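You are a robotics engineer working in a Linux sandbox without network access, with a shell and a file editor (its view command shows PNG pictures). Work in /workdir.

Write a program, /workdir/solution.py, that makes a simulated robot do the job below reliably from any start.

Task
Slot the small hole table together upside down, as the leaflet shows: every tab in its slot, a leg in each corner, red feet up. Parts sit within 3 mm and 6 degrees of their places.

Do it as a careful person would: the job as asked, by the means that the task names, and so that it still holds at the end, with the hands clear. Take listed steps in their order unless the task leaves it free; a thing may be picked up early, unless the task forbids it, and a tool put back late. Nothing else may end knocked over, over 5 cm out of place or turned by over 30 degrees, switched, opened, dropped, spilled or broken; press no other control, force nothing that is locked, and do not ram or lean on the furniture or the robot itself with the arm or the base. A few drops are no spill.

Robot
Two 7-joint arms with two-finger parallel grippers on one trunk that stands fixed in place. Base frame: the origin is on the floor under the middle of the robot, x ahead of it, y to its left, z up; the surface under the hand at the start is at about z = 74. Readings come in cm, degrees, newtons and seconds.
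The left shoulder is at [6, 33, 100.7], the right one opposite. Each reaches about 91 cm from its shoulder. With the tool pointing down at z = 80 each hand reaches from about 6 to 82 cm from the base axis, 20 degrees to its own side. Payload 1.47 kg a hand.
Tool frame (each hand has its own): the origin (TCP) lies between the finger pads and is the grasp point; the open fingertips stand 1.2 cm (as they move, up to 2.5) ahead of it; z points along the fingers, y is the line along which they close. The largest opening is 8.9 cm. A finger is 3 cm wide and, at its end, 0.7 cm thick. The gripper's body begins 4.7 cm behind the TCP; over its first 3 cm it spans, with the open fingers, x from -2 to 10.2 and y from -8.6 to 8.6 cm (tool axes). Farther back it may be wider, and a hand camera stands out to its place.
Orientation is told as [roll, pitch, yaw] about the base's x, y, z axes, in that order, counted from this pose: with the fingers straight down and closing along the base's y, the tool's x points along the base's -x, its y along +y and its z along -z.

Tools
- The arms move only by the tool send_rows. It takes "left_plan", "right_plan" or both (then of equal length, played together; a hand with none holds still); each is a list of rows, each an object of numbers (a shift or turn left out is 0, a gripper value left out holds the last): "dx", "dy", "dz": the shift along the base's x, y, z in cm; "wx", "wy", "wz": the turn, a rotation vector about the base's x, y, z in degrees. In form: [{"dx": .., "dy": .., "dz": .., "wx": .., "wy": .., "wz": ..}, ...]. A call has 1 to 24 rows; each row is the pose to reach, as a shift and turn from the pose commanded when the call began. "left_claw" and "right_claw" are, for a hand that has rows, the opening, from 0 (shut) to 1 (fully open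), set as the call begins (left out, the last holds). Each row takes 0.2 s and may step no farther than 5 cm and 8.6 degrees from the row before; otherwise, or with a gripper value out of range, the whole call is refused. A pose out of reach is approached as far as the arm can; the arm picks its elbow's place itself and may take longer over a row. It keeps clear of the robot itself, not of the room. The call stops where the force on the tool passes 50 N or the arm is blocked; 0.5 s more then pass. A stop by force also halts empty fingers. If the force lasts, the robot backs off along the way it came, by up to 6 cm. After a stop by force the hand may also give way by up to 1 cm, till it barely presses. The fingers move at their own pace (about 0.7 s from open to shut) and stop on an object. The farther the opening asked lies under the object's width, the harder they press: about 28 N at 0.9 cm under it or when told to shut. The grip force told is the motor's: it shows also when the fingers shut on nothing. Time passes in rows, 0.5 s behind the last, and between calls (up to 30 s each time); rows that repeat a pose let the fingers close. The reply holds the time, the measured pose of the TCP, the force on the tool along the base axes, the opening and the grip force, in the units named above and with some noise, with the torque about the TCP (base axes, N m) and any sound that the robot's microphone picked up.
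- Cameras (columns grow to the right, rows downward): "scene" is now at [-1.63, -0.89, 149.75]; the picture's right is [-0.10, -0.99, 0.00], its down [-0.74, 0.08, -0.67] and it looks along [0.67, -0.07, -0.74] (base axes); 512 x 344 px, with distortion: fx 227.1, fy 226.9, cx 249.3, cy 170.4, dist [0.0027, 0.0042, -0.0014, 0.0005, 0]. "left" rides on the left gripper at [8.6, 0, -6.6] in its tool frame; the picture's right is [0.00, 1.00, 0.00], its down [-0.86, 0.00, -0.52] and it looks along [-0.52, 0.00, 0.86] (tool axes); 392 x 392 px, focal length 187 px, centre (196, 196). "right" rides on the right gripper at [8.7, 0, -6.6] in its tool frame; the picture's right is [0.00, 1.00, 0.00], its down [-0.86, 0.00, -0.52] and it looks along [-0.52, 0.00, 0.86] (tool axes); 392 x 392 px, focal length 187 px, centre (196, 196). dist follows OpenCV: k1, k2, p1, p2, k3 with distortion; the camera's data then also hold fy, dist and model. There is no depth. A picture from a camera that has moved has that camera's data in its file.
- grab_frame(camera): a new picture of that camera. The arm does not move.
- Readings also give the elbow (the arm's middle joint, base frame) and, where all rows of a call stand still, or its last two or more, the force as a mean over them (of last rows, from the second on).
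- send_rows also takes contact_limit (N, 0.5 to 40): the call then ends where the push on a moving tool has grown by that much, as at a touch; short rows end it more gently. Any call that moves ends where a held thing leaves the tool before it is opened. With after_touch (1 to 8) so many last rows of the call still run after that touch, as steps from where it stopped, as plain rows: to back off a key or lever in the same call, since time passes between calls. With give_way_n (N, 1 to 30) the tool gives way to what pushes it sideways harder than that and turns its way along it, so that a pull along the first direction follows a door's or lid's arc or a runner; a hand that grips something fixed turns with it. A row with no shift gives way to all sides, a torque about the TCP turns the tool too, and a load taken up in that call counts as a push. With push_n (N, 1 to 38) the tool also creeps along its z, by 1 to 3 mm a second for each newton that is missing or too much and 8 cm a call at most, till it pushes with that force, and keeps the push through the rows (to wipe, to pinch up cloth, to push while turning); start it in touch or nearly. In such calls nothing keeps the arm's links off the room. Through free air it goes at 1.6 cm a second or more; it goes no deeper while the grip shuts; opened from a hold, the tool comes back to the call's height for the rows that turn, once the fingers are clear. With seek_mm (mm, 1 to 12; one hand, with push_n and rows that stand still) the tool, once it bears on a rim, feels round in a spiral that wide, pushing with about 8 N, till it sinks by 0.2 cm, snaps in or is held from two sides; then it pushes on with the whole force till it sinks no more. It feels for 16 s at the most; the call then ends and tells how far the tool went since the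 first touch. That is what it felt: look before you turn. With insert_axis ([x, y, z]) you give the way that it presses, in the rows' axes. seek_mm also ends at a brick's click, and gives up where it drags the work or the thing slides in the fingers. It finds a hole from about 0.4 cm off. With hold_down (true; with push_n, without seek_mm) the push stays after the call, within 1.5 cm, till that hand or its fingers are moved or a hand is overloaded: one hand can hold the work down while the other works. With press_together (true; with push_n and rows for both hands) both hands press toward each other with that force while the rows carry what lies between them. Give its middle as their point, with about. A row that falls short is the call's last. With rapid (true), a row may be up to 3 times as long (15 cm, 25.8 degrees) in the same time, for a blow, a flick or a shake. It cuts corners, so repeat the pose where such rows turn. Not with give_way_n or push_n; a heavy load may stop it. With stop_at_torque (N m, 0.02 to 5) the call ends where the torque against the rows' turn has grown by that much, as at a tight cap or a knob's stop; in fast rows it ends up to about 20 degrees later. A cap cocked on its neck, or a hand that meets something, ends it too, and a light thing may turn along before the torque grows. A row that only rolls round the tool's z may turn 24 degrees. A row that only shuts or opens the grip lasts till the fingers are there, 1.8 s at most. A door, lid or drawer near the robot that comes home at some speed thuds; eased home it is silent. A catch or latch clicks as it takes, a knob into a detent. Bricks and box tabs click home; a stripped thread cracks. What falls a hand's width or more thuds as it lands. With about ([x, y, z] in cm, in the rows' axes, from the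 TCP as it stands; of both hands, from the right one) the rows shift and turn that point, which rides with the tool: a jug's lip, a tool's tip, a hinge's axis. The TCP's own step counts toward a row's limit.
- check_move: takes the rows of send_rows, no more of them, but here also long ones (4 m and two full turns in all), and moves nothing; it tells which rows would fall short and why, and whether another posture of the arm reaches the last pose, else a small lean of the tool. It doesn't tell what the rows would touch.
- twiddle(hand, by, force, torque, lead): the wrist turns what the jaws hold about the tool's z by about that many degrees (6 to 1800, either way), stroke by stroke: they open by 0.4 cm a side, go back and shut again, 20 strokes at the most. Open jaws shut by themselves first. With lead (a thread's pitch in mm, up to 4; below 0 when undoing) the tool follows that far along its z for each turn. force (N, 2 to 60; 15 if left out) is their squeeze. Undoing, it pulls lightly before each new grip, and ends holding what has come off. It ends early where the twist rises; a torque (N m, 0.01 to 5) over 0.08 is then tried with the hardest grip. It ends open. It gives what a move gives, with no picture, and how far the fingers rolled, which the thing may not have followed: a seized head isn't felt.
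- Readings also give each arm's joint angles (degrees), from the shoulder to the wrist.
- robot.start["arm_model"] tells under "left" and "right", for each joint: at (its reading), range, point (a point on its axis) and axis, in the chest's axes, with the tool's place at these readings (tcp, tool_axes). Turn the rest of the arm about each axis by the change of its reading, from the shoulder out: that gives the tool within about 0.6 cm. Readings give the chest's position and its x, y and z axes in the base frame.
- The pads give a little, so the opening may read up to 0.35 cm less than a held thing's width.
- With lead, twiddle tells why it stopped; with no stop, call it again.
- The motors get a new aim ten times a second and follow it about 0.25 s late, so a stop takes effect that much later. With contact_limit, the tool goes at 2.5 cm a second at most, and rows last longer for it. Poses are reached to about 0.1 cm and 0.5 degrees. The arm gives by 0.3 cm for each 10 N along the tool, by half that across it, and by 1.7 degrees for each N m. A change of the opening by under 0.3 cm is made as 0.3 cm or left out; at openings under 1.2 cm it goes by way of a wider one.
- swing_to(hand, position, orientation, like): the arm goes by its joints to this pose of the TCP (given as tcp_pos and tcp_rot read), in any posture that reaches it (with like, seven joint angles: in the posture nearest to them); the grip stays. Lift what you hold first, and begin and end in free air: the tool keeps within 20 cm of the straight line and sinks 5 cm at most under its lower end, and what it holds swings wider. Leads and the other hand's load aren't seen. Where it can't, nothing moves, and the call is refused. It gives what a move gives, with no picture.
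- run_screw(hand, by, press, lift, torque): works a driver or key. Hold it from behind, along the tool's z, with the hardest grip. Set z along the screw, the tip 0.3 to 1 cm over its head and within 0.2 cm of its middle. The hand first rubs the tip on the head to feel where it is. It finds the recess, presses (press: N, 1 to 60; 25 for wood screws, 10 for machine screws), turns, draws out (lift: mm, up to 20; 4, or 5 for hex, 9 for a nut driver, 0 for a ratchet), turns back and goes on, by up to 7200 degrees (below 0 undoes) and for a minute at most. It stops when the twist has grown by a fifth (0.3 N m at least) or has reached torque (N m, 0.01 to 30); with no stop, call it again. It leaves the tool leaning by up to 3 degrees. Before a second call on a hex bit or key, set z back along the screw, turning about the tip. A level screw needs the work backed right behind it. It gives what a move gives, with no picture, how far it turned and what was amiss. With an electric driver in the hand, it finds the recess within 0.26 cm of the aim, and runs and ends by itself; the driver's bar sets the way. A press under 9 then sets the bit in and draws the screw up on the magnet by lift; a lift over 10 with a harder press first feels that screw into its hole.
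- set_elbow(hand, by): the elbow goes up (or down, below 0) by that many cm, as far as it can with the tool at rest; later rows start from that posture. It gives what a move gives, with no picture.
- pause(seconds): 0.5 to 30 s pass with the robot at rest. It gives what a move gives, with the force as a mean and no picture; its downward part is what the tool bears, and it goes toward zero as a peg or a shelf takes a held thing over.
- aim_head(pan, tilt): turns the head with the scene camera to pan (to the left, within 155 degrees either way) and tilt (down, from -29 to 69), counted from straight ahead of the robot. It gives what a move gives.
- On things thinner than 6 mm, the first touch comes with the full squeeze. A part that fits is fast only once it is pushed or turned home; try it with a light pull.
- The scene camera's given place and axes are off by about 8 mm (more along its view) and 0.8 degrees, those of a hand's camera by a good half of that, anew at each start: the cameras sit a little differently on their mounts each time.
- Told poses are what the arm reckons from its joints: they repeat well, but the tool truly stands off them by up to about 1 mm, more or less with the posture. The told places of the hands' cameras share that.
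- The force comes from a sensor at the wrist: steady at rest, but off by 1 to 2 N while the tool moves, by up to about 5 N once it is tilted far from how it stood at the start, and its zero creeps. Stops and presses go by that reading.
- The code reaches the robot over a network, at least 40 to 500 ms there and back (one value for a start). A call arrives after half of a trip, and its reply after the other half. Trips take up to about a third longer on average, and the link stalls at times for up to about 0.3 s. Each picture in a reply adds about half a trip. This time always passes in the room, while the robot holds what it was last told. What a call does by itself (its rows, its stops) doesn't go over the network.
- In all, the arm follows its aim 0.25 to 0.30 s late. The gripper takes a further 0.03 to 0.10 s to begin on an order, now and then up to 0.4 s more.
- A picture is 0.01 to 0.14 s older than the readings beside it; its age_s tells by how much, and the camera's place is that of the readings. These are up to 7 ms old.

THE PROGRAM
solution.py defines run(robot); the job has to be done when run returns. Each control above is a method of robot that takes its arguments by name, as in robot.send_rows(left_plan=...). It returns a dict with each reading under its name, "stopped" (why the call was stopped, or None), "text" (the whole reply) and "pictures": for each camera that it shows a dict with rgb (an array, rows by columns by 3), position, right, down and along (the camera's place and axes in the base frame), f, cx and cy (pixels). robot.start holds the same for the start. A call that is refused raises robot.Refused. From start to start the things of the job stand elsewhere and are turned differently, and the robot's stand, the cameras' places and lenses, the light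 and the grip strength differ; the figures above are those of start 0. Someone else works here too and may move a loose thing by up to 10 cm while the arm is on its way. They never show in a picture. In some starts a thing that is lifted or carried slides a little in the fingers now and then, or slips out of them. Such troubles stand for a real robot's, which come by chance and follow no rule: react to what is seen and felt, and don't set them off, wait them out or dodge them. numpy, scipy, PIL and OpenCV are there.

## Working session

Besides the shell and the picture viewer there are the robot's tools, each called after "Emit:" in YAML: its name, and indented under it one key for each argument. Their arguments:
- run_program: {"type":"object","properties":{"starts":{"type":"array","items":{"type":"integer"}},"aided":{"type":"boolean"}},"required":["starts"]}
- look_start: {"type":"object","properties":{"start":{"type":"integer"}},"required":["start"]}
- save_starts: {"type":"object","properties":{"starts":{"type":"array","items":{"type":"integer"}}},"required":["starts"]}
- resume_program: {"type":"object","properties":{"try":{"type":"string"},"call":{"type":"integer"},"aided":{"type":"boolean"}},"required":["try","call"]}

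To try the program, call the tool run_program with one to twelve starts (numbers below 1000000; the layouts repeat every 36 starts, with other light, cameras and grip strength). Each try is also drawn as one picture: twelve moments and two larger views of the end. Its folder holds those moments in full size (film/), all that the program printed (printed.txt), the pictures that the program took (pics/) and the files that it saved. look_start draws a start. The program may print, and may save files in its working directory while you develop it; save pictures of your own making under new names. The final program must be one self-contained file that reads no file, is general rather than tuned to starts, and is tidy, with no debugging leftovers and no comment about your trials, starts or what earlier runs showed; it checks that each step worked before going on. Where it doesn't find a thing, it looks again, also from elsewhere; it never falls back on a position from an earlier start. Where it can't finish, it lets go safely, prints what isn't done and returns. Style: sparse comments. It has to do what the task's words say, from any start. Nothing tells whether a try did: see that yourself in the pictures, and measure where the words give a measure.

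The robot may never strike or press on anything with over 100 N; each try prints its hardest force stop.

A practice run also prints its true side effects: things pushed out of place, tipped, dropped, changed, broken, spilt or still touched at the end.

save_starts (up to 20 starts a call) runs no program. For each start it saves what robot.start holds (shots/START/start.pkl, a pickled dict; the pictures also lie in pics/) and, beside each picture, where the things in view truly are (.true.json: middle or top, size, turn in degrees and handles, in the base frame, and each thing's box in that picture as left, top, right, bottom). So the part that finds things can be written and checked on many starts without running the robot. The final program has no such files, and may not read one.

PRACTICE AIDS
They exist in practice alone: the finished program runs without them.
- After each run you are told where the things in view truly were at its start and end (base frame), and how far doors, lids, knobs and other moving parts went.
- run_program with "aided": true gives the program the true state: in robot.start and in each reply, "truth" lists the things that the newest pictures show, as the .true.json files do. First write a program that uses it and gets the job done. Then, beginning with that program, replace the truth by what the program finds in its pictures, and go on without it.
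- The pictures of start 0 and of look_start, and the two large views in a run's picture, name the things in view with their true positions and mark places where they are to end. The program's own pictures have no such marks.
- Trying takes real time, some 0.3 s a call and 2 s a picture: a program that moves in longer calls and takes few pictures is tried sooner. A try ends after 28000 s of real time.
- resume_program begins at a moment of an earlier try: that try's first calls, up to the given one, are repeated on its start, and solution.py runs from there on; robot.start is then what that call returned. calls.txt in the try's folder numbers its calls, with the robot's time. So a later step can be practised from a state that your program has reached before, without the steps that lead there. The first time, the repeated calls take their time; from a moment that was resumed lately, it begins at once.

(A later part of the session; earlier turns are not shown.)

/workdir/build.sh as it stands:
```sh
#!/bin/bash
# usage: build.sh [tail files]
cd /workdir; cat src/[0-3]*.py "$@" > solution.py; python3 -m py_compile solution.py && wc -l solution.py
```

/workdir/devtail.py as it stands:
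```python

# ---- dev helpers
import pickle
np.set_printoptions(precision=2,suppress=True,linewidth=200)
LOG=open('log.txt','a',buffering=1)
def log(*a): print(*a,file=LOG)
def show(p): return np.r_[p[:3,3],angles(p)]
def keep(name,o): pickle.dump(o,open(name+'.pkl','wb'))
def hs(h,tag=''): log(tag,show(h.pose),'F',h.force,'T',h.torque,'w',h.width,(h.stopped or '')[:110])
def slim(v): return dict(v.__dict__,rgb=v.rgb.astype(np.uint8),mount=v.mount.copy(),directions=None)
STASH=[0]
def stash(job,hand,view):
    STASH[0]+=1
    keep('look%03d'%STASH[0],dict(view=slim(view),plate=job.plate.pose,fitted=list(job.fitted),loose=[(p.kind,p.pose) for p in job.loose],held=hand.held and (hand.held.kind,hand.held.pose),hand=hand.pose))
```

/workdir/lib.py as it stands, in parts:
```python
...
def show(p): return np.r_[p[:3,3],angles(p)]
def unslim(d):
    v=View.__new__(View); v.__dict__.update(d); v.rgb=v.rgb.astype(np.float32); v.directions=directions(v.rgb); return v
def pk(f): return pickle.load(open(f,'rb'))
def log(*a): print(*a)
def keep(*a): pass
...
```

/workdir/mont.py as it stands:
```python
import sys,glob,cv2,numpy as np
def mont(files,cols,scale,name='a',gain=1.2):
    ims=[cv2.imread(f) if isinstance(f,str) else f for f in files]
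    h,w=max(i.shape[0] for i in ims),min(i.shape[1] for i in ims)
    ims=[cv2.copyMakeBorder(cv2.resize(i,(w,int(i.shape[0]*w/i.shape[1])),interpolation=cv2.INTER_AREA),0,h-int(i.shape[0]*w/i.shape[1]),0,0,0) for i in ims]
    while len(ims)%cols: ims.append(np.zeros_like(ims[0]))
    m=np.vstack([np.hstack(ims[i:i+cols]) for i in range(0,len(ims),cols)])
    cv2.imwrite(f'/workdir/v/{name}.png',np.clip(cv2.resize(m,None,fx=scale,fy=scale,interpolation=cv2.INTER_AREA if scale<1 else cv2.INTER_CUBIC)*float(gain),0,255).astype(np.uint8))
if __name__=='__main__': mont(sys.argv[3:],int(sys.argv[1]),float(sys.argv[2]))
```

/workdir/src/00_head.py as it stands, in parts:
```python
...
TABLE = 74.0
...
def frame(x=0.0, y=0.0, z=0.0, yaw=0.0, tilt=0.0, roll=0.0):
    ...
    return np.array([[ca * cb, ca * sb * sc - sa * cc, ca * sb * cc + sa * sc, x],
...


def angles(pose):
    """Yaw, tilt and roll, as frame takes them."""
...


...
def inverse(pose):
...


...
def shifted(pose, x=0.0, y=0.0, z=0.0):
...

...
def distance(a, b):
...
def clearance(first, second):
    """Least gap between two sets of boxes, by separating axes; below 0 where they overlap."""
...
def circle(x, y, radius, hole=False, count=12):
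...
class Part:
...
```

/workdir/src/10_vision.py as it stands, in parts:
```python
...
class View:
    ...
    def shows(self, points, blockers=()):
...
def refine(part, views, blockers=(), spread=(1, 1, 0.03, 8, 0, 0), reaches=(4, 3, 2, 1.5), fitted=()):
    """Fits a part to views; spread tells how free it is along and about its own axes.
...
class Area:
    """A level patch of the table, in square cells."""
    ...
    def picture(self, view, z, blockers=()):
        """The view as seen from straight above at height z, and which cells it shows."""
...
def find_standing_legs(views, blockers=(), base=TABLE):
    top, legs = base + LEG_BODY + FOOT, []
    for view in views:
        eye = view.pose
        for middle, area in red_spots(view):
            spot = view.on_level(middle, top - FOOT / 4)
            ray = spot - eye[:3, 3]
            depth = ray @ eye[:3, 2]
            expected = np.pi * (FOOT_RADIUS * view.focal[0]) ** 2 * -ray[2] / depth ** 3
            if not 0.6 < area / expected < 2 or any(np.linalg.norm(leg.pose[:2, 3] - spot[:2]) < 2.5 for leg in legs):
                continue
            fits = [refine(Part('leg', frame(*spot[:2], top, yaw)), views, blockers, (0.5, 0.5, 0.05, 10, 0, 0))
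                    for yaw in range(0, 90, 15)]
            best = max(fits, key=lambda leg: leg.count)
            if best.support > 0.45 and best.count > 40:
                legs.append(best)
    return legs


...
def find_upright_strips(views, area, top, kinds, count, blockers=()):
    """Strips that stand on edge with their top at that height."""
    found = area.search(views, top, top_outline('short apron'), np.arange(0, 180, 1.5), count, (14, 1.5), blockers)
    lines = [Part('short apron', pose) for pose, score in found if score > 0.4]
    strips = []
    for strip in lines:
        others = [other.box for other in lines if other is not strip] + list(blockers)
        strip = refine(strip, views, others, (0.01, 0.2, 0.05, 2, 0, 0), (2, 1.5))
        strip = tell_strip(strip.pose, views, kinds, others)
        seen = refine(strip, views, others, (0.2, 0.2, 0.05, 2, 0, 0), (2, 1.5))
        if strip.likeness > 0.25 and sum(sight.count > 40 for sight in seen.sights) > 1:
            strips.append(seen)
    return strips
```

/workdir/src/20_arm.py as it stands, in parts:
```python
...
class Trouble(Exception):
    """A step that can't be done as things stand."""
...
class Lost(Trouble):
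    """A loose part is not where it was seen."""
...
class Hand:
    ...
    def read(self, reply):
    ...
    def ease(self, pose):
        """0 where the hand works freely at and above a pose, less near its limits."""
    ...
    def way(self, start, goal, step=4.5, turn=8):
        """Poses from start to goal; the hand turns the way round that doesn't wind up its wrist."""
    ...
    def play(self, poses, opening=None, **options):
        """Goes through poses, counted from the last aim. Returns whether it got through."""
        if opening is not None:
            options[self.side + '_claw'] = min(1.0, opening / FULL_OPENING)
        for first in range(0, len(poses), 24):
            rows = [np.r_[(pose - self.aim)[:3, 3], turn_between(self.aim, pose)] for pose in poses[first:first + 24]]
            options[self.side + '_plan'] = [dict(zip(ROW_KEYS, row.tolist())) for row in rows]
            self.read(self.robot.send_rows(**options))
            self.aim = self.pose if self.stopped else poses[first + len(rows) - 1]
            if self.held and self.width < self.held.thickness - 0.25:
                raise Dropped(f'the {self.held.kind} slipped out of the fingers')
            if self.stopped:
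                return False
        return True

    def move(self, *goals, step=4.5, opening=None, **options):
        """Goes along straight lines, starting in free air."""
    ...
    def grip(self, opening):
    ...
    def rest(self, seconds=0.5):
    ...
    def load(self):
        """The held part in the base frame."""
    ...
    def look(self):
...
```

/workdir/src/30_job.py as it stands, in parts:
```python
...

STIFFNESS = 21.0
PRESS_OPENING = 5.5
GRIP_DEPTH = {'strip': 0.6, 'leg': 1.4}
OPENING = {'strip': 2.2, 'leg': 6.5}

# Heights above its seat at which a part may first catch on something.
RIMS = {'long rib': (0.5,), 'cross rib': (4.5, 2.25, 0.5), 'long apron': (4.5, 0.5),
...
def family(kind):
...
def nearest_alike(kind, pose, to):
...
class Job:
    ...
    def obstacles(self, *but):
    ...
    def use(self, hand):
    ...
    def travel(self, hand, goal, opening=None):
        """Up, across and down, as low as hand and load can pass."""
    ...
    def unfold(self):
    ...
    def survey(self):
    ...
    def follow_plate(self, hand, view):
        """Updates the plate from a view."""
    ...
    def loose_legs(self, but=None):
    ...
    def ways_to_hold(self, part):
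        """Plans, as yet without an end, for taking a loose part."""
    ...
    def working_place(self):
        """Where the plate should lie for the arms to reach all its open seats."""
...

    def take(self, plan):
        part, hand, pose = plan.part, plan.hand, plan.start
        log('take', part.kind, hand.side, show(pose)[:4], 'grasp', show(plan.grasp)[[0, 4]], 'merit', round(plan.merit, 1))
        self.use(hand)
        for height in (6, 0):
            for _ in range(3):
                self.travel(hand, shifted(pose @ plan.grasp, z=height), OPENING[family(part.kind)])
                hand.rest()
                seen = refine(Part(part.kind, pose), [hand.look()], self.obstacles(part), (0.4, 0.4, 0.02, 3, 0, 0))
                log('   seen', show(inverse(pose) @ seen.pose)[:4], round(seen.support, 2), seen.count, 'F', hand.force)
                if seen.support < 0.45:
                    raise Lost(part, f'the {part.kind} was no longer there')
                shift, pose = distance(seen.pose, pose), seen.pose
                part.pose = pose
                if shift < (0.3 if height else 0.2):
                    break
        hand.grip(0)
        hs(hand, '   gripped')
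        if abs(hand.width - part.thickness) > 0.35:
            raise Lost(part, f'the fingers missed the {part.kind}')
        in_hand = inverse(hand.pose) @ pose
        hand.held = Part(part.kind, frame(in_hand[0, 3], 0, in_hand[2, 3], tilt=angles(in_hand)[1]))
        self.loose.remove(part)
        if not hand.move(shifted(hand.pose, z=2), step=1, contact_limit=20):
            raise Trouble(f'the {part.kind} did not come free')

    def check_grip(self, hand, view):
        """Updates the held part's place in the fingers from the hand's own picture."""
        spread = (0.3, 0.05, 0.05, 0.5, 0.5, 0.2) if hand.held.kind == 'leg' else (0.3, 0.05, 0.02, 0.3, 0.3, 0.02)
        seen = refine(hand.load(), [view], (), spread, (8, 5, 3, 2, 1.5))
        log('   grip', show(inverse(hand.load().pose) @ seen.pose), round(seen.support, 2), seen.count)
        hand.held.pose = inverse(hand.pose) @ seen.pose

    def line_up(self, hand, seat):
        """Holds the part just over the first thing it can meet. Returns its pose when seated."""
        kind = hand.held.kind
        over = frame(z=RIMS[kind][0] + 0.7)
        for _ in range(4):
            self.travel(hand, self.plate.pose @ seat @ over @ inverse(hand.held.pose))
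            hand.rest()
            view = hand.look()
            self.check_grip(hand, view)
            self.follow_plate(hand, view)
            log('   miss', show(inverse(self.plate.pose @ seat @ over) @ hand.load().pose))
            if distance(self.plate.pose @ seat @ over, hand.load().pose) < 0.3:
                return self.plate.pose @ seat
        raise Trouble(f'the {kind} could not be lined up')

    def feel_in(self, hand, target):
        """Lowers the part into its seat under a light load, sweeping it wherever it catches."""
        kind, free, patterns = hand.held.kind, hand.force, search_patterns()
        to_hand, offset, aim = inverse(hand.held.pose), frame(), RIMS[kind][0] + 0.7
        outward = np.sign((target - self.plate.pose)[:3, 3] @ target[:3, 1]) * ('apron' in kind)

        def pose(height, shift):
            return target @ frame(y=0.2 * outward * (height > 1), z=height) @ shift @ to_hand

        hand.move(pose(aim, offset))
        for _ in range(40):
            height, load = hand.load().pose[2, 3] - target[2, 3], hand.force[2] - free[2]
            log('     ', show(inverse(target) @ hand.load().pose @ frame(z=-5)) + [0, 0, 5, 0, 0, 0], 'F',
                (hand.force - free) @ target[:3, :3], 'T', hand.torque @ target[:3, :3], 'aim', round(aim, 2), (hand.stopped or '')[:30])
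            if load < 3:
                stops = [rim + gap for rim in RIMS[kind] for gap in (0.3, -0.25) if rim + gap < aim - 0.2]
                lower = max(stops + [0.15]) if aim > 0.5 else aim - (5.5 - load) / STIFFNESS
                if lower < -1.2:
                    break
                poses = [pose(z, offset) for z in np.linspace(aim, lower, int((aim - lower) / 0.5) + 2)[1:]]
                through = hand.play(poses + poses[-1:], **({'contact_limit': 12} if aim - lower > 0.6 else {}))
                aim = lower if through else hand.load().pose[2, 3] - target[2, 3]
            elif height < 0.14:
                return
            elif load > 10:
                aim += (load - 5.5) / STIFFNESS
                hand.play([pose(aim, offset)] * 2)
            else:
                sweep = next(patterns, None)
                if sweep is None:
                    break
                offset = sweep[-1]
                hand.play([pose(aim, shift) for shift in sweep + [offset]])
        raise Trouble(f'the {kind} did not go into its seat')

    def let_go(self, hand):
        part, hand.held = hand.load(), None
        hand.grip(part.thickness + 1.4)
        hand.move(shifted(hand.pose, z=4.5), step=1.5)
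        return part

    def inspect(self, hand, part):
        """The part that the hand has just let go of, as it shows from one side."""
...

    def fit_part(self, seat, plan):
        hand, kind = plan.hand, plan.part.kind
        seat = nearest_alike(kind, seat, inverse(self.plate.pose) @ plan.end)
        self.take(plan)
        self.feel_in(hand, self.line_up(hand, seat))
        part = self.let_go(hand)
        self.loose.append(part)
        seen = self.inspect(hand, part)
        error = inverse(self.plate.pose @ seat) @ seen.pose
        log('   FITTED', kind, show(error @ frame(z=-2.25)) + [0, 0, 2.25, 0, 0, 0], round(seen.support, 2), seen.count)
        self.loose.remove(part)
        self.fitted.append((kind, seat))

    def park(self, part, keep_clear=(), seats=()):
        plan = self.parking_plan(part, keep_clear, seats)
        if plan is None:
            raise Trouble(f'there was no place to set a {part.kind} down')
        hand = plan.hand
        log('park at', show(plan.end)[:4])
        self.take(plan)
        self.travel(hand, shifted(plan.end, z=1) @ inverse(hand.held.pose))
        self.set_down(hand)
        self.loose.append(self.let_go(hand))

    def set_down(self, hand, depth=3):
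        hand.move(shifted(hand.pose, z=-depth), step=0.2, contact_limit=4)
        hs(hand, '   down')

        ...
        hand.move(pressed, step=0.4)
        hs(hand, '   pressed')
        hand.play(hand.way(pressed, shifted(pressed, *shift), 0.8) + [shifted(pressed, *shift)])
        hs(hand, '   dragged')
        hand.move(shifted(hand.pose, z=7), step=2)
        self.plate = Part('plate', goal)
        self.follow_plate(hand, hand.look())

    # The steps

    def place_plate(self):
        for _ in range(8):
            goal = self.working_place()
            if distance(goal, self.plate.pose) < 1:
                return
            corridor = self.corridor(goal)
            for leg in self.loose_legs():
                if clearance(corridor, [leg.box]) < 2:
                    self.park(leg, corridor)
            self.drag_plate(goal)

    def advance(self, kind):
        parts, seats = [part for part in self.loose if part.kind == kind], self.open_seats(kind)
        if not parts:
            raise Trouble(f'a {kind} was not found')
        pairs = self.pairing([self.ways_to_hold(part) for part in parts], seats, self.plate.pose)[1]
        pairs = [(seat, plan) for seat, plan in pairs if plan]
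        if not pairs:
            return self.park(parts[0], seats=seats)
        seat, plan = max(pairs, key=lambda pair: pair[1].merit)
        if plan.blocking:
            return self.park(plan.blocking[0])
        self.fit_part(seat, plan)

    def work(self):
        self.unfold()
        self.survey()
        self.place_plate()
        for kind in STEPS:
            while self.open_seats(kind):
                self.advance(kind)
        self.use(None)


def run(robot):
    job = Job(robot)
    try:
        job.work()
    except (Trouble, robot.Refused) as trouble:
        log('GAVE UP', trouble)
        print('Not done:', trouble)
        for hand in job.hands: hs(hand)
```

```bash
cd /workdir && d=runs/011_start14; sed -n '/^def run/,$p' $d/solution.py | head -40; head -24 $d/printed.txt | cut -c1-170
```

```text
def run(robot):
    st=dict(robot.start); a=Arm(robot,'left',st); b=Arm(robot,'right',st)
    b.move([40,-40,105])
    a.swing([52,10,98],[0,0,180])
    def pl():
        a.snap(cam='scene'); t=truth(st,'hole plate')[0]; print('   plate',t['centre'],t['yaw']); return np.array(t['centre']),t['yaw']
    c,yaw=pl()
    a.move([c[0],c[1],82],[0,0,180]);a.move([c[0],c[1],81],[0,0,180]);a.r.pause(seconds=3); c,yaw=pl()
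    for grip,mv in [(0,[-3,0,0]),(1,[-3,0,0]),(1,[3,0,0]),(1,[0,-2,0]),(1,[0,0,-10]),(0,[0,0,10]),(0,[3,0,0])]:
        opening,tip=7.3,1.75
        A=Rot.from_euler('z',yaw,degrees=True).as_matrix(); hole=c+A@[0,-5,.3]
        rpy=[0,30,yaw+270]; R=rot(rpy); p=hole-R@[-1.5,0,tip]+A@[0,-.1,0]
        a.move(p+[0,0,3],rpy,claw=opening/8.9); a.move(p+[0,0,1])
        a.move(p-[0,0,1],contact_limit=4); a.show('touch'); print(a.get('tcp_pos')-p)
        a.move(a.p-[0,0,.25]); a.show('push'); q=a.p.copy();Rq=a.R
        if grip: a.claw(4.5); a.show('grip')
        for k in range(1,4):
            P=[(q+np.r_[mv[:2],0]*t/3,Rot.from_euler('z',mv[2]*t/3,degrees=True).as_matrix()@Rq) for t in k-1+np.arange(1,5)/4]
            a.rows(P); a.show('drag')
        a.claw(7.3)
        a.sync(); a.move([a.p[0],a.p[1],84]); c,yaw=pl()
   plate [62.2, 2.9, 74.3] -84.0
   plate [62.2, 2.9, 74.3] -84.0
touch 18.5 [57.52  2.33 76.72] [   0.    30.3 -174. ] [0.  0.3 1.1] [-0.02  0.02 -0.06] 7.28 stopped in row 1 (left hand): the force on the tool changed by as much
[-0.03 -0.08 -0.15]
push 19.3 [57.54  2.3  76.7 ] [   0.1   30.4 -174. ] [-1.2  0.9  5.3] [ 0.02  0.05 -0.07] 7.37 
drag 20.8 [57.04  2.44 76.85] [   0.2   31.1 -174. ] [8.3 0.  3.7] [ 0.03 -0.13 -0.1 ] 7.28 
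drag 22.2 [55.9   2.35 76.88] [   0.    30.8 -174. ] [3.5 0.6 7.2] [ 0.15 -0.01 -0.12] 7.33 
drag 23.6 [54.83  2.41 76.88] [   0.    30.9 -174. ] [4.1 0.7 6.7] [ 0.13  0.   -0.11] 7.33 
   plate [61.6, 3.0, 74.3] -84.0
touch 28.8 [56.64  2.38 76.89] [  -0.1   29.3 -173.9] [-0.1  0.1  0.9] [-0.03  0.03 -0.01] 7.28 stopped in row 1 (left hand): the force on the tool changed by as much
[-0.31 -0.13  0.02]
push 29.6 [56.65  2.4  76.89] [   0.    29.4 -173.9] [-0.3 -0.4  3.4] [-0.02  0.05  0.  ] 7.33 
grip 30.6 [56.68  2.38 77.11] [   0.    29.4 -173.7] [-2.6  1.   8.2] [-0.18  0.05 -0.2 ] 5.52 
drag 32.1 [56.23  2.46 77.09] [   0.2   30.2 -173.7] [ 8.4 -0.8  4.9] [ 0.43 -0.13  0.2 ] 5.52 
drag 33.5 [55.26  2.54 77.11] [   0.2   30.2 -173.6] [9.4 0.1 3.7] [-0.06 -0.16 -0.14] 5.52 
drag 34.9 [54.26  2.53 77.1 ] [   0.2   30.2 -173.5] [ 8.2 -0.4  5.1] [ 0.5  -0.12  0.21] 5.52 
   plate [59.2, 3.1, 74.3] -83.0
touch 40.6 [53.99  2.39 76.88] [  -0.1   29.2 -173.6] [-0.3  0.4  0.9] [-0.05  0.04 -0.04] 7.28 stopped in row 1 (left hand): the force on the tool changed by as much
[-0.57 -0.14  0.01]
push 41.4 [54.01  2.39 76.87] [   0.    29.3 -173.5] [-1.   0.4  5.4] [ 0.01  0.12 -0.01] 7.33 
grip 43.3 [54.08  2.19 77.34] [   0.4   29.5 -173.2] [-1.1  0.3 11.7] [0.03 0.1  0.02] 4.55 
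drag 45.4 [54.93  2.14 77.3 ] [   0.1   29.1 -173.5] [-4.2 -0.5 10.7] [-0.11  0.2  -0.04] 4.31 
drag 47.4 [55.81  2.2  77.22] [  -0.1   29.3 -173.5] [-4.7  0.2 10.3] [-0.01  0.18  0.01] 4.29 
drag 49.5 [56.97  2.32 77.09] [   0.3   29.3 -172.9] [-0.3 -0.3  7.4] [-0.1   0.05 -0.05] 4.75 
```

```bash
cd /workdir && python3 - <<'E'
s=open('src/30_job.py').read()
def between(a,b,new):
    global s
    i=s.index(a); j=s.index(b,i); s=s[:i]+new+s[j:]
between("# Heights above its seat","Plan = ",'''# Heights above its seat at which a part may catch on something. It rests on the first
# when it is set down 1 cm nearer the plate's middle along the axes in ASIDE.
RIMS = {'long rib': (0.5,), 'cross rib': (4.5, 2.25, 0.5), 'long apron': (5.0, 4.5, 0.5),
        'short apron': (5.0, 4.5, 0.5), 'leg': (4.5,)}
ASIDE = {'long rib': (0, 1), 'cross rib': (1, 1), 'long apron': (0, 1), 'short apron': (1, 0), 'leg': (1, 1)}

''')
s=s.replace("STIFFNESS = 21.0\nPRESS_OPENING = 5.5","STIFFNESS = 21.0")
between("    def take(self, plan):","    def check_grip(",'''    def grasp(self, plan):
        """Closes the hand on a part, looking at it on the way down."""
        part, hand, pose = plan.part, plan.hand, plan.start
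        log('take', part.kind, hand.side, show(pose)[:4], 'grasp', show(plan.grasp)[[0, 4]], 'merit', round(plan.merit, 1))
        self.use(hand)
        for height in (6, 0):
            for _ in range(3):
                self.travel(hand, shifted(pose @ plan.grasp, z=height), OPENING[family(part.kind)])
                hand.rest()
                seen = refine(Part(part.kind, pose), [hand.look()], self.obstacles(part), (0.4, 0.4, 0.01, 3, 0, 0))
                log('   seen', show(inverse(pose) @ seen.pose)[:4], round(seen.support, 2), seen.count, 'F', hand.force)
                if seen.support < 0.45:
                    raise Lost(part, f'the {part.kind} was no longer there')
                shift, pose = distance(seen.pose, pose), seen.pose
                part.pose = pose
                if shift < (0.3 if height else 0.2):
                    break
        hand.grip(0)
        hs(hand, '   gripped')
        if abs(hand.width - part.thickness) > 0.35:
            raise Lost(part, f'the fingers missed the {part.kind}')
        in_hand = inverse(hand.pose) @ pose
        hand.held = Part(part.kind, frame(in_hand[0, 3], 0, in_hand[2, 3], tilt=angles(in_hand)[1]))

    def take(self, plan):
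        hand = plan.hand
        self.grasp(plan)
        self.loose.remove(plan.part)
        if not hand.move(shifted(hand.pose, z=2), step=1, contact_limit=20):
            raise Trouble(f'the {plan.part.kind} did not come free')

''')
between("    def line_up(self","    def feel_in(",'''    def line_up(self, hand, place):
        """Holds the part at a place that is counted from the plate, going by the camera."""
        for _ in range(4):
            self.travel(hand, self.plate.pose @ place @ inverse(hand.held.pose))
            hand.rest()
            view = hand.look()
            self.check_grip(hand, view)
            self.follow_plate(hand, view)
            log('   miss', show(inverse(self.plate.pose @ place) @ hand.load().pose))
            if distance(self.plate.pose @ place, hand.load().pose) < 0.35:
                return
        raise Trouble(f'the {hand.held.kind} could not be lined up')

    def sound(self, hand, seat):
        """Sets the part down beside its seat to feel how low it hangs in the fingers."""
        kind = hand.held.kind
        x, y = np.where(seat[:2, 3] > 0, -1, 1) * ASIDE[kind]
        landing = shifted(seat, x, y, RIMS[kind][0])
        self.line_up(hand, shifted(landing, z=1.6))
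        if not self.set_down(hand, 2.6):
            raise Trouble(f'the {kind} touched nothing')
        sag = hand.load().pose[2, 3] - (self.plate.pose @ landing)[2, 3]
        log('   SAG', round(sag, 2))
        hand.held.pose = inverse(hand.pose) @ shifted(hand.load().pose, z=-sag)
        hand.move(shifted(hand.pose, z=0.7))

''')
s=s.replace('''                stops = [rim + gap for rim in RIMS[kind] for gap in (0.3, -0.25) if rim + gap < aim - 0.2]
''','''                stops = [rim + gap for rim in RIMS[kind] for gap in (0.25, -0.25) if rim + gap < aim - 0.2]
''').replace('''            elif height < 0.14:
                return
''','''            elif height < 0.2:
                return True
''').replace("        raise Trouble(f'the {kind} did not go into its seat')\n","        return False\n")
s=s.replace("        hand.move(pose(aim, offset))\n        for _ in range(40):","        hand.move(pose(aim, offset))\n        for _ in range(50):")
between("    def fit_part(","    def park(",'''    def fit_part(self, seat, plan):
        hand, kind = plan.hand, plan.part.kind
        seat = nearest_alike(kind, seat, inverse(self.plate.pose) @ plan.end)
        self.take(plan)
        for _ in range(3):
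            self.sound(hand, seat)
            self.line_up(hand, shifted(seat, z=RIMS[kind][0] + 0.7))
            if self.feel_in(hand, self.plate.pose @ seat):
                break
            log('   RETRY')
            hand.move(shifted(hand.pose, z=RIMS[kind][0] + 1.6 - (hand.load().pose - self.plate.pose @ seat)[2, 3]), step=1)
        else:
            raise Trouble(f'the {kind} did not go into its seat')
        part = self.let_go(hand)
        seen = self.inspect(hand, part)
        error = inverse(self.plate.pose @ seat) @ seen.pose
        log('   FITTED', kind, show(error @ frame(z=-2.25)) + [0, 0, 2.25, 0, 0, 0], round(seen.support, 2), seen.count)
        self.loose.remove(part)
        self.fitted.append((kind, seat))

''')
s=s.replace('''        hand.move(shifted(hand.pose, z=4.5), step=1.5)
        return part
''','''        hand.move(shifted(hand.pose, z=4.5), step=1.5)
        self.loose.append(part)
        return part
''').replace("        self.loose.append(self.let_go(hand))","        self.let_go(hand)").replace("shifted(plan.end, z=1) @","shifted(plan.end, z=1.6) @").replace("        self.set_down(hand)\n        self.let_go","        self.set_down(hand, 3)\n        self.let_go")
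between("    def set_down(","    # The steps",'''    def set_down(self, hand, depth):
        """Lowers the hand gently, by depth at most. Returns whether it touched."""
        touched = not hand.move(shifted(hand.pose, z=-depth), step=0.15, contact_limit=4)
        hs(hand, '   down')
        return touched

    def drag_plate(self, goal):
        """Draws the plate along by a strip that stands in it."""
        log('drag to', show(goal)[:4])
        shift = (goal - self.plate.pose)[:2, 3]
        fitted, plans = self.fitted, []
        for index, (kind, seat) in enumerate(fitted):
            if kind != 'leg':
                self.fitted = fitted[:index] + fitted[index + 1:]
                ways = [way for way in self.ways_to_hold(Part(kind, self.plate.pose @ seat)) if not way.blocking]
                plans += [way._replace(merit=way.merit + way.hand.ease(shifted(way.start @ way.grasp, *shift))) for way in ways]
        self.fitted = fitted
        plan = max(plans, key=lambda plan: plan.merit)
        hand = plan.hand
        self.fitted = [(kind, seat) for kind, seat in fitted if distance(self.plate.pose @ seat, plan.start) > 1]
        self.grasp(plan)
        self.fitted = fitted
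        start = shifted(hand.aim, z=-0.1)
        for share in (0.25, 0.5, 0.75, 1):
            end = shifted(start, *shift * share)
            hand.play(hand.way(hand.aim, end, 0.8) + [end])
            hs(hand, '   dragged')
        hand.play([shifted(end, *-0.2 * shift / np.linalg.norm(shift))] * 2)
        hs(hand, '   eased')
        self.plate = Part('plate', goal)
        self.loose.remove(self.let_go(hand))
        self.follow_plate(hand, hand.look())

''')
between("    def place_plate(","    def advance(",'''    def place_plate(self):
        for _ in range(3):
            goal = self.working_place()
            if distance(goal, self.plate.pose) < 1:
                return
            corridor = self.corridor(goal)
            for leg in self.loose_legs():
                if clearance(corridor, [leg.box]) < 2:
                    self.park(leg, corridor)
            while not self.fitted:
                self.advance('long rib')
            checkpoint(self)
            self.drag_plate(goal)

''')
s=s.replace("    def advance(self, kind):\n","    def advance(self, kind):\n        checkpoint(self)\n")
s=s.replace('''        self.unfold()
        self.survey()
        self.place_plate()
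''','''        if not self.plate:
            self.unfold()
            self.survey()
        self.place_plate()
''').replace("    job = Job(robot)\n","    job = make_job(robot)\n")
open('src/30_job.py','w').write(s)
s=open('src/10_vision.py').read()
s=s.replace("(0.5, 0.5, 0.05, 10, 0, 0)","(0.5, 0.5, 0.01, 10, 0, 0)").replace("(0.01, 0.2, 0.05, 2, 0, 0)","(0.01, 0.2, 0.005, 2, 0, 0)").replace("(0.2, 0.2, 0.05, 2, 0, 0)","(0.2, 0.2, 0.005, 2, 0, 0)")
open('src/10_vision.py','w').write(s)
open('devtail.py','a').write('''import copy
RESUME=None
class Counted:
    def __init__(s,r,n=0): s.r,s.n,s.start,s.Refused=r,n,r.start,r.Refused
    def __getattr__(s,k):
        f=getattr(s.r,k)
        def g(**a):
            s.n+=1; s.hook(k,a); return f(**a)
        return g
    def hook(s,k,a): pass
def bare(p): return p and (p.kind,p.pose.copy())
def checkpoint(j):
    n=j.robot.n; log('== call',n)
    keep('state%04d'%n,dict(n=n,start={k:j.robot.start[k] for k in j.robot.start if k!='pictures'},plate=bare(j.plate),fitted=list(j.fitted),loose=[bare(p) for p in j.loose],racks=[bare(p) for p in j.racks],
        area=j.area.__dict__,room=j.room,hands=[dict({k:v for k,v in h.__dict__.items() if k!='robot'},held=bare(h.held)) for h in j.hands]))
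def restore(robot,f):
    d=pickle.load(open(f,'rb')); robot.start=d['start']; robot.n=d['n']; j=Job(robot)
    j.plate=Part(*d['plate']); j.fitted=d['fitted']; j.loose=[Part(*p) for p in d['loose']]; j.racks=[Part(*p) for p in d['racks']]
    j.area=Area.__new__(Area); j.area.__dict__=d['area']; j.room=d['room']
    for h,v in zip(j.hands,d['hands']): h.__dict__.update(v); h.held=h.held and Part(*h.held)
    return j
def make_job(robot):
    robot=Counted(robot)
    return restore(robot,RESUME) if RESUME else Job(robot)
''')
E
echo "def checkpoint(*a): pass" >> lib.py; ./build.sh devtail.py
```

```text
1274 solution.py
```

Emit:
run_program:
  starts: [0,15]

```text
start 0: the program ran to its end; ended at 867 s after 480 calls; force stops 0; side effects: ht leg3 on the floor; picture: runs/020_start0/film.png
truly, at the start (base frame, cm): slotted hole plate middle [75.1, -0.9, 74.3], turned -93.0 degrees; long rib middle [72.0, 27.6, 76.9], turned 0.0 degrees; long apron middle [72.0, 24.2, 76.9], turned 0.0 degrees; long rib middle [72.0, 20.8, 76.9], turned 0.0 degrees; long apron middle [72.0, 17.4, 76.9], turned 0.0 degrees; cross rib middle [72.0, -18.4, 76.9], turned 0.0 degrees; short apron middle [72.0, -21.8, 76.9], turned 0.0 degrees; cross rib middle [72.0, -25.2, 76.9], turned 0.0 degrees; short apron middle [72.0, -28.6, 76.9], turned 0.0 degrees; square tube leg middle [58.9, -9.7, 79.5], turned -29.0 degrees; square tube leg middle [74.3, -34.4, 79.5], turned -100.0 degrees; square tube leg middle [55.0, -3.3, 79.5], turned 96.0 degrees; square tube leg middle [51.7, -15.0, 79.5], turned 135.0 degrees; blue hose middle [58.5, 49.6, 74.5]; yellow plug middle [69.4, 61.3, 75.0], turned -90.0 degrees; blue plug middle [69.7, 54.7, 74.8], turned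 -90.0 degrees
truly, at the end (base frame, cm): slotted hole plate middle [60.0, -1.2, 74.3], turned -94.0 degrees; long rib middle [65.0, -1.6, 76.6], turned -94.0 degrees; long apron middle [50.5, -0.6, 76.6], turned -94.0 degrees; long rib middle [55.0, -0.9, 76.6], turned -94.0 degrees; long apron middle [69.6, -1.9, 76.6], turned -94.0 degrees; cross rib middle [59.5, -8.7, 76.6], turned -4.0 degrees; short apron middle [59.2, -13.2, 76.6], turned -4.0 degrees; cross rib middle [60.6, 6.3, 76.6], turned -4.0 degrees; short apron middle [60.9, 10.8, 76.6], turned -4.0 degrees; square tube leg middle [52.0, -10.5, 80.1], turned -4.0 degrees; square tube leg middle [53.5, 9.1, 80.1], turned -94.0 degrees; square tube leg middle [66.6, -11.5, 80.1], turned 86.0 degrees; square tube leg middle [41.8, 4.7, 2.0], turned -81.0 degrees; knurled nut middle [62.6, -58.0, 74.8], turned -90.0 degrees; knurled nut middle [62.6, -65.0, 74.8], turned -90.0 degrees; blue hose middle [58.5, 49.6, 74.5]
Not done: the leg was no longer there

start 15: the program ran to its end; ended at 269 s after 189 calls; force stops 0; side effects: none; picture: runs/020_start15/film.png
truly, at the start (base frame, cm): slotted hole plate middle [58.8, 16.7, 74.3], turned -94.0 degrees; long rib middle [57.0, 42.6, 76.9], turned 0.0 degrees; long apron middle [57.0, 39.2, 76.9], turned 0.0 degrees; long rib middle [57.0, 35.8, 76.9], turned 0.0 degrees; long apron middle [57.0, 32.4, 76.9], turned 0.0 degrees; cross rib middle [57.0, -3.4, 76.9], turned 0.0 degrees; short apron middle [57.0, -6.8, 76.9], turned 0.0 degrees; cross rib middle [57.0, -10.2, 76.9], turned 0.0 degrees; short apron middle [57.0, -13.6, 76.9], turned 0.0 degrees; square tube leg middle [41.6, 6.6, 79.5], turned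 -33.0 degrees; square tube leg middle [39.6, -5.0, 79.5], turned -32.0 degrees; square tube leg middle [39.4, 29.8, 79.5], turned 174.0 degrees; square tube leg middle [43.2, 15.4, 79.5], turned -37.0 degrees; blue plug middle [54.7, 59.3, 74.8], turned -90.0 degrees; blue hose middle [43.5, 64.5, 74.5]
truly, at the end (base frame, cm): slotted hole plate middle [58.8, 16.7, 74.3], turned -94.0 degrees; long rib middle [63.7, 16.4, 76.6], turned -94.0 degrees; long apron middle [57.0, 39.2, 76.9], turned 0.0 degrees; long rib middle [53.7, 17.0, 76.6], turned -94.0 degrees; long apron middle [57.3, 32.4, 76.9], turned 0.0 degrees; cross rib middle [58.2, 9.2, 76.6], turned -4.0 degrees; short apron middle [57.0, -6.8, 76.9], turned 0.0 degrees; cross rib middle [59.2, 24.1, 76.6], turned -4.0 degrees; short apron middle [57.0, -13.6, 76.9], turned 0.0 degrees; square tube leg middle [41.6, 6.6, 79.5], turned -33.0 degrees; square tube leg middle [39.6, -5.0, 79.5], turned -32.0 degrees; square tube leg middle [39.4, 29.8, 79.5], turned 174.0 degrees; square tube leg middle [43.2, 15.4, 79.5], turned -37.0 degrees; blue plug middle [54.7, 59.3, 74.8], turned -90.0 degrees; leaflet middle [86.3, 16.8, 87.3], turned -97.0 degrees; blue hose middle [43.5, 64.5, 74.5]
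Not done: the long apron slipped out of the fingers
```

```bash
cd /workdir; grep -E "drag|eased|park|RETRY|^take|GAVE" runs/020_start0/log.txt | cut -c1-130; grep SAG runs/020_start0/log.txt | tr -d '\n'; echo; grep -E "SAG|RETRY" runs/020_start15/log.txt | tr -d '\n'; echo; tail -7 runs/020_start15/log.txt | cut -c1-170; tail -6 runs/020_start0/log.txt | cut -c1-150
```

```text
park at [ 53.06 -26.84  85.    90.  ]
take leg right [ 58.86  -9.66  85.   150.63] grasp [ 0. 15.] merit 0.0
park at [ 53.06 -38.84  85.    90.  ]
take leg right [  54.93   -3.2    85.   -175.04] grasp [ 0. 15.] merit 0.0
park at [ 41.06 -42.84  85.    90.  ]
take leg right [ 51.67 -14.89  85.   135.67] grasp [ 0. 15.] merit 0.0
take long rib left [  71.89   20.85   79.41 -179.94] grasp [ 0. 25.] merit -1.0
drag to [59.06 -0.84 74.62 86.75]
take long rib right [ 70.    -0.58  79.1  -93.12] grasp [ 0. 25.] merit -0.0
   dragged [ 66.63  -0.85  78.57 -93.    24.7    1.1 ] F [ 7.7 -0.2 -0.1] T [-0.05 -0.3   0.05] w 0.4 
   dragged [ 62.65  -0.89  78.61 -93.1   24.8    1.2 ] F [ 6.9 -1.  -0.1] T [ 0.06 -0.3   0.09] w 0.4 
   dragged [ 58.7   -0.87  78.67 -93.2   24.8    1.2 ] F [ 7.4 -1.2  0. ] T [ 0.24 -0.34 -0.01] w 0.4 
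   dragged [ 54.8   -0.79  78.7  -93.2   24.9    1.2 ] F [ 6.9 -1.3  0.9] T [-0.05 -0.33 -0.05] w 0.4 
   eased [ 54.82  -0.79  78.7  -93.3   24.9    0.9 ] F [ 4.2 -2.7  2.4] T [ 0.03 -0.21 -0.12] w 0.4 
take long rib left [  71.87   27.64   79.4  -179.91] grasp [ 0. 25.] merit 0.0
take cross rib right [  71.95  -25.09   79.42 -179.98] grasp [ 0. 25.] merit 0.0
take cross rib right [  71.94  -18.32   79.43 -179.97] grasp [ 0. 25.] merit 0.0
take long apron left [  71.89   24.25   79.41 -179.95] grasp [ 0. 25.] merit 0.0
take long apron left [  71.91   17.45   79.42 -179.95] grasp [ 0. 25.] merit -1.0
take short apron right [  71.94  -21.71   79.44 -179.96] grasp [ 0. 25.] merit 0.0
take short apron right [ 71.95 -28.47  79.42 179.97] grasp [ 0. 45.] merit -1.7
take leg right [ 74.2  -34.32  85.   168.43] grasp [ 0. 15.] merit 0.0
take leg right [ 53.   -26.87  84.99  89.8 ] grasp [ 0. 15.] merit 0.0
take leg right [ 52.98 -38.77  84.95  90.05] grasp [ 0. 15.] merit 0.0
take leg right [ 41.04 -42.88  84.99  89.8 ] grasp [ 0. 30.] merit -1.0
GAVE UP the leg was no longer there
   SAG 0.02   SAG 0.01   SAG -0.02   SAG 0.01   SAG 0.0   SAG 0.01   SAG 0.04   SAG 0.05   SAG -0.09   SAG -0.06   SAG -0.03
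   SAG 0.03   SAG 0.05   SAG 0.01   SAG 0.07
take long apron left [ 56.99  32.33  79.42 179.91] grasp [ 0. 25.] merit 0.0
   seen [-0.05  0.03 -0.    0.03] 0.96 190 F [ 0.4 -0.4  0.2]
   seen [-0.01 -0.01  0.   -0.04] 0.86 132 F [ 0.3 -0.3  0.1]
   gripped [ 56.96  32.29  78.9  179.8   25.    -0.1 ] F [ 0.4 -0.4  0.1] T [ 0.07 -0.07  0.04] w 0.39 
GAVE UP the long apron slipped out of the fingers
 [ 57.04  32.28  85.42 179.9   24.9    0.  ] F [ 0.5 -0.2  0.2] T [0.03 0.07 0.  ] w 0.0 stopped in row 3 (left hand): the held thing left the tool; the commanded pose is
 [ 37.94 -48.07 111.98 160.1   -0.6    0.5 ] F [0.1 0.  0.1] T [0.   0.01 0.  ] w 8.89 
== call 477
take leg right [ 41.04 -42.88  84.99  89.8 ] grasp [ 0. 30.] merit -1.0
   seen [-0.15 -0.15 -0.   -0.  ] 0.04 3 F [ 0.5  0.6 -0.6]
GAVE UP the leg was no longer there
 [  37.95   48.02  112.02 -159.5    -0.1     0.4 ] F [ 0.  -0.1 -0.1] T [-0.01 -0.01  0.  ] w 8.88 
 [ 41.11 -42.83  89.69  90.2   29.7    0.1 ] F [ 0.5  0.6 -0.6] T [-0.1   0.02 -0.06] w 6.44 
```

View /workdir/runs/020_start0/film.png

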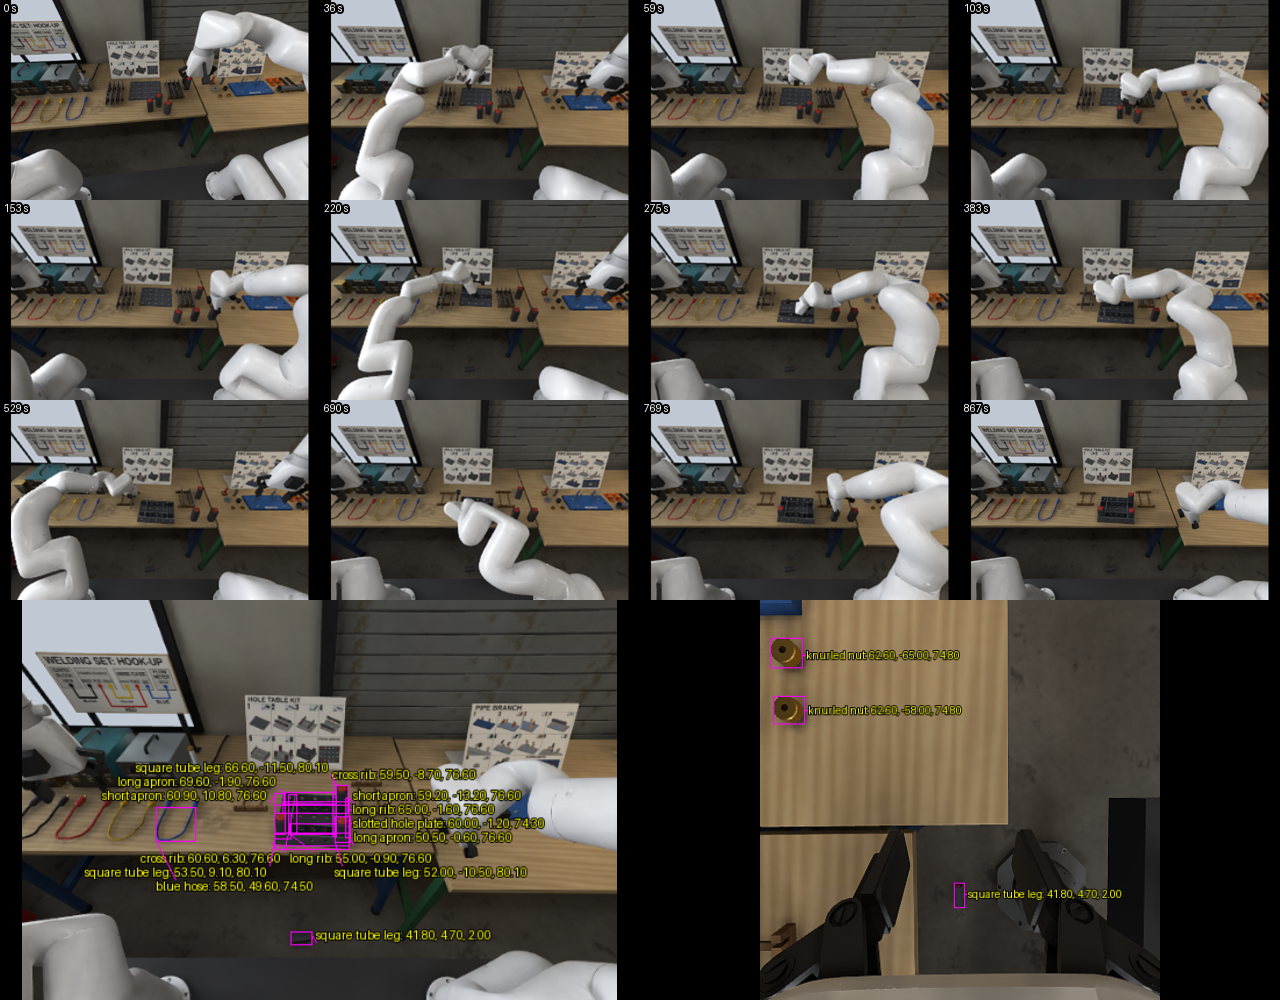

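```bash
cd /workdir && grep -A9 "park at \[ 41" runs/020_start0/log.txt | grep down | cut -c1-120; cat > t8.py <<'E'
from lib import *
d=pk('runs/020_start0/survey.pkl'); V=[unslim(v) for v in d['views']]
st=pk(sorted(glob.glob('runs/020_start0/state*'))[0]); A=Area.__new__(Area); A.__dict__=st['area']
def up(a): return cv2.resize(np.ascontiguousarray(np.swapaxes(a,0,1)[::-1,::-1]),None,fx=2,fy=2,interpolation=cv2.INTER_NEAREST)
ims=[up(cv2.cvtColor((np.clip(d['room']/8,0,1)*255).astype(np.uint8),cv2.COLOR_GRAY2RGB))]
for i,v in enumerate(V):
    if v.shows(np.array([[41,-42.9,74.]]))[0] or i in (13,14,17):
        p,s=A.picture(v,TABLE); ims.append(up((np.clip(p,0,255)*s[...,None]).astype(np.uint8))); print(i)
c=A.points[0,0]
for im in ims: cv2.circle(im,(int(400-(-42.9-c[1])*4),int(400-(41-c[0])*4)),8,(255,0,255))
from mont import mont
mont([i[...,::-1] for i in ims[:6]],3,1,gain=1.0)
E
python3 t8.py
```

```text
   down [ 41.04 -42.84  83.48  89.8   14.9    0.  ] F [-0.1  0.3 -2.8] T [-0.02 -0.03  0.  ] w 4.0 stopped in row 13 (ri
11
13
14
16
17
```

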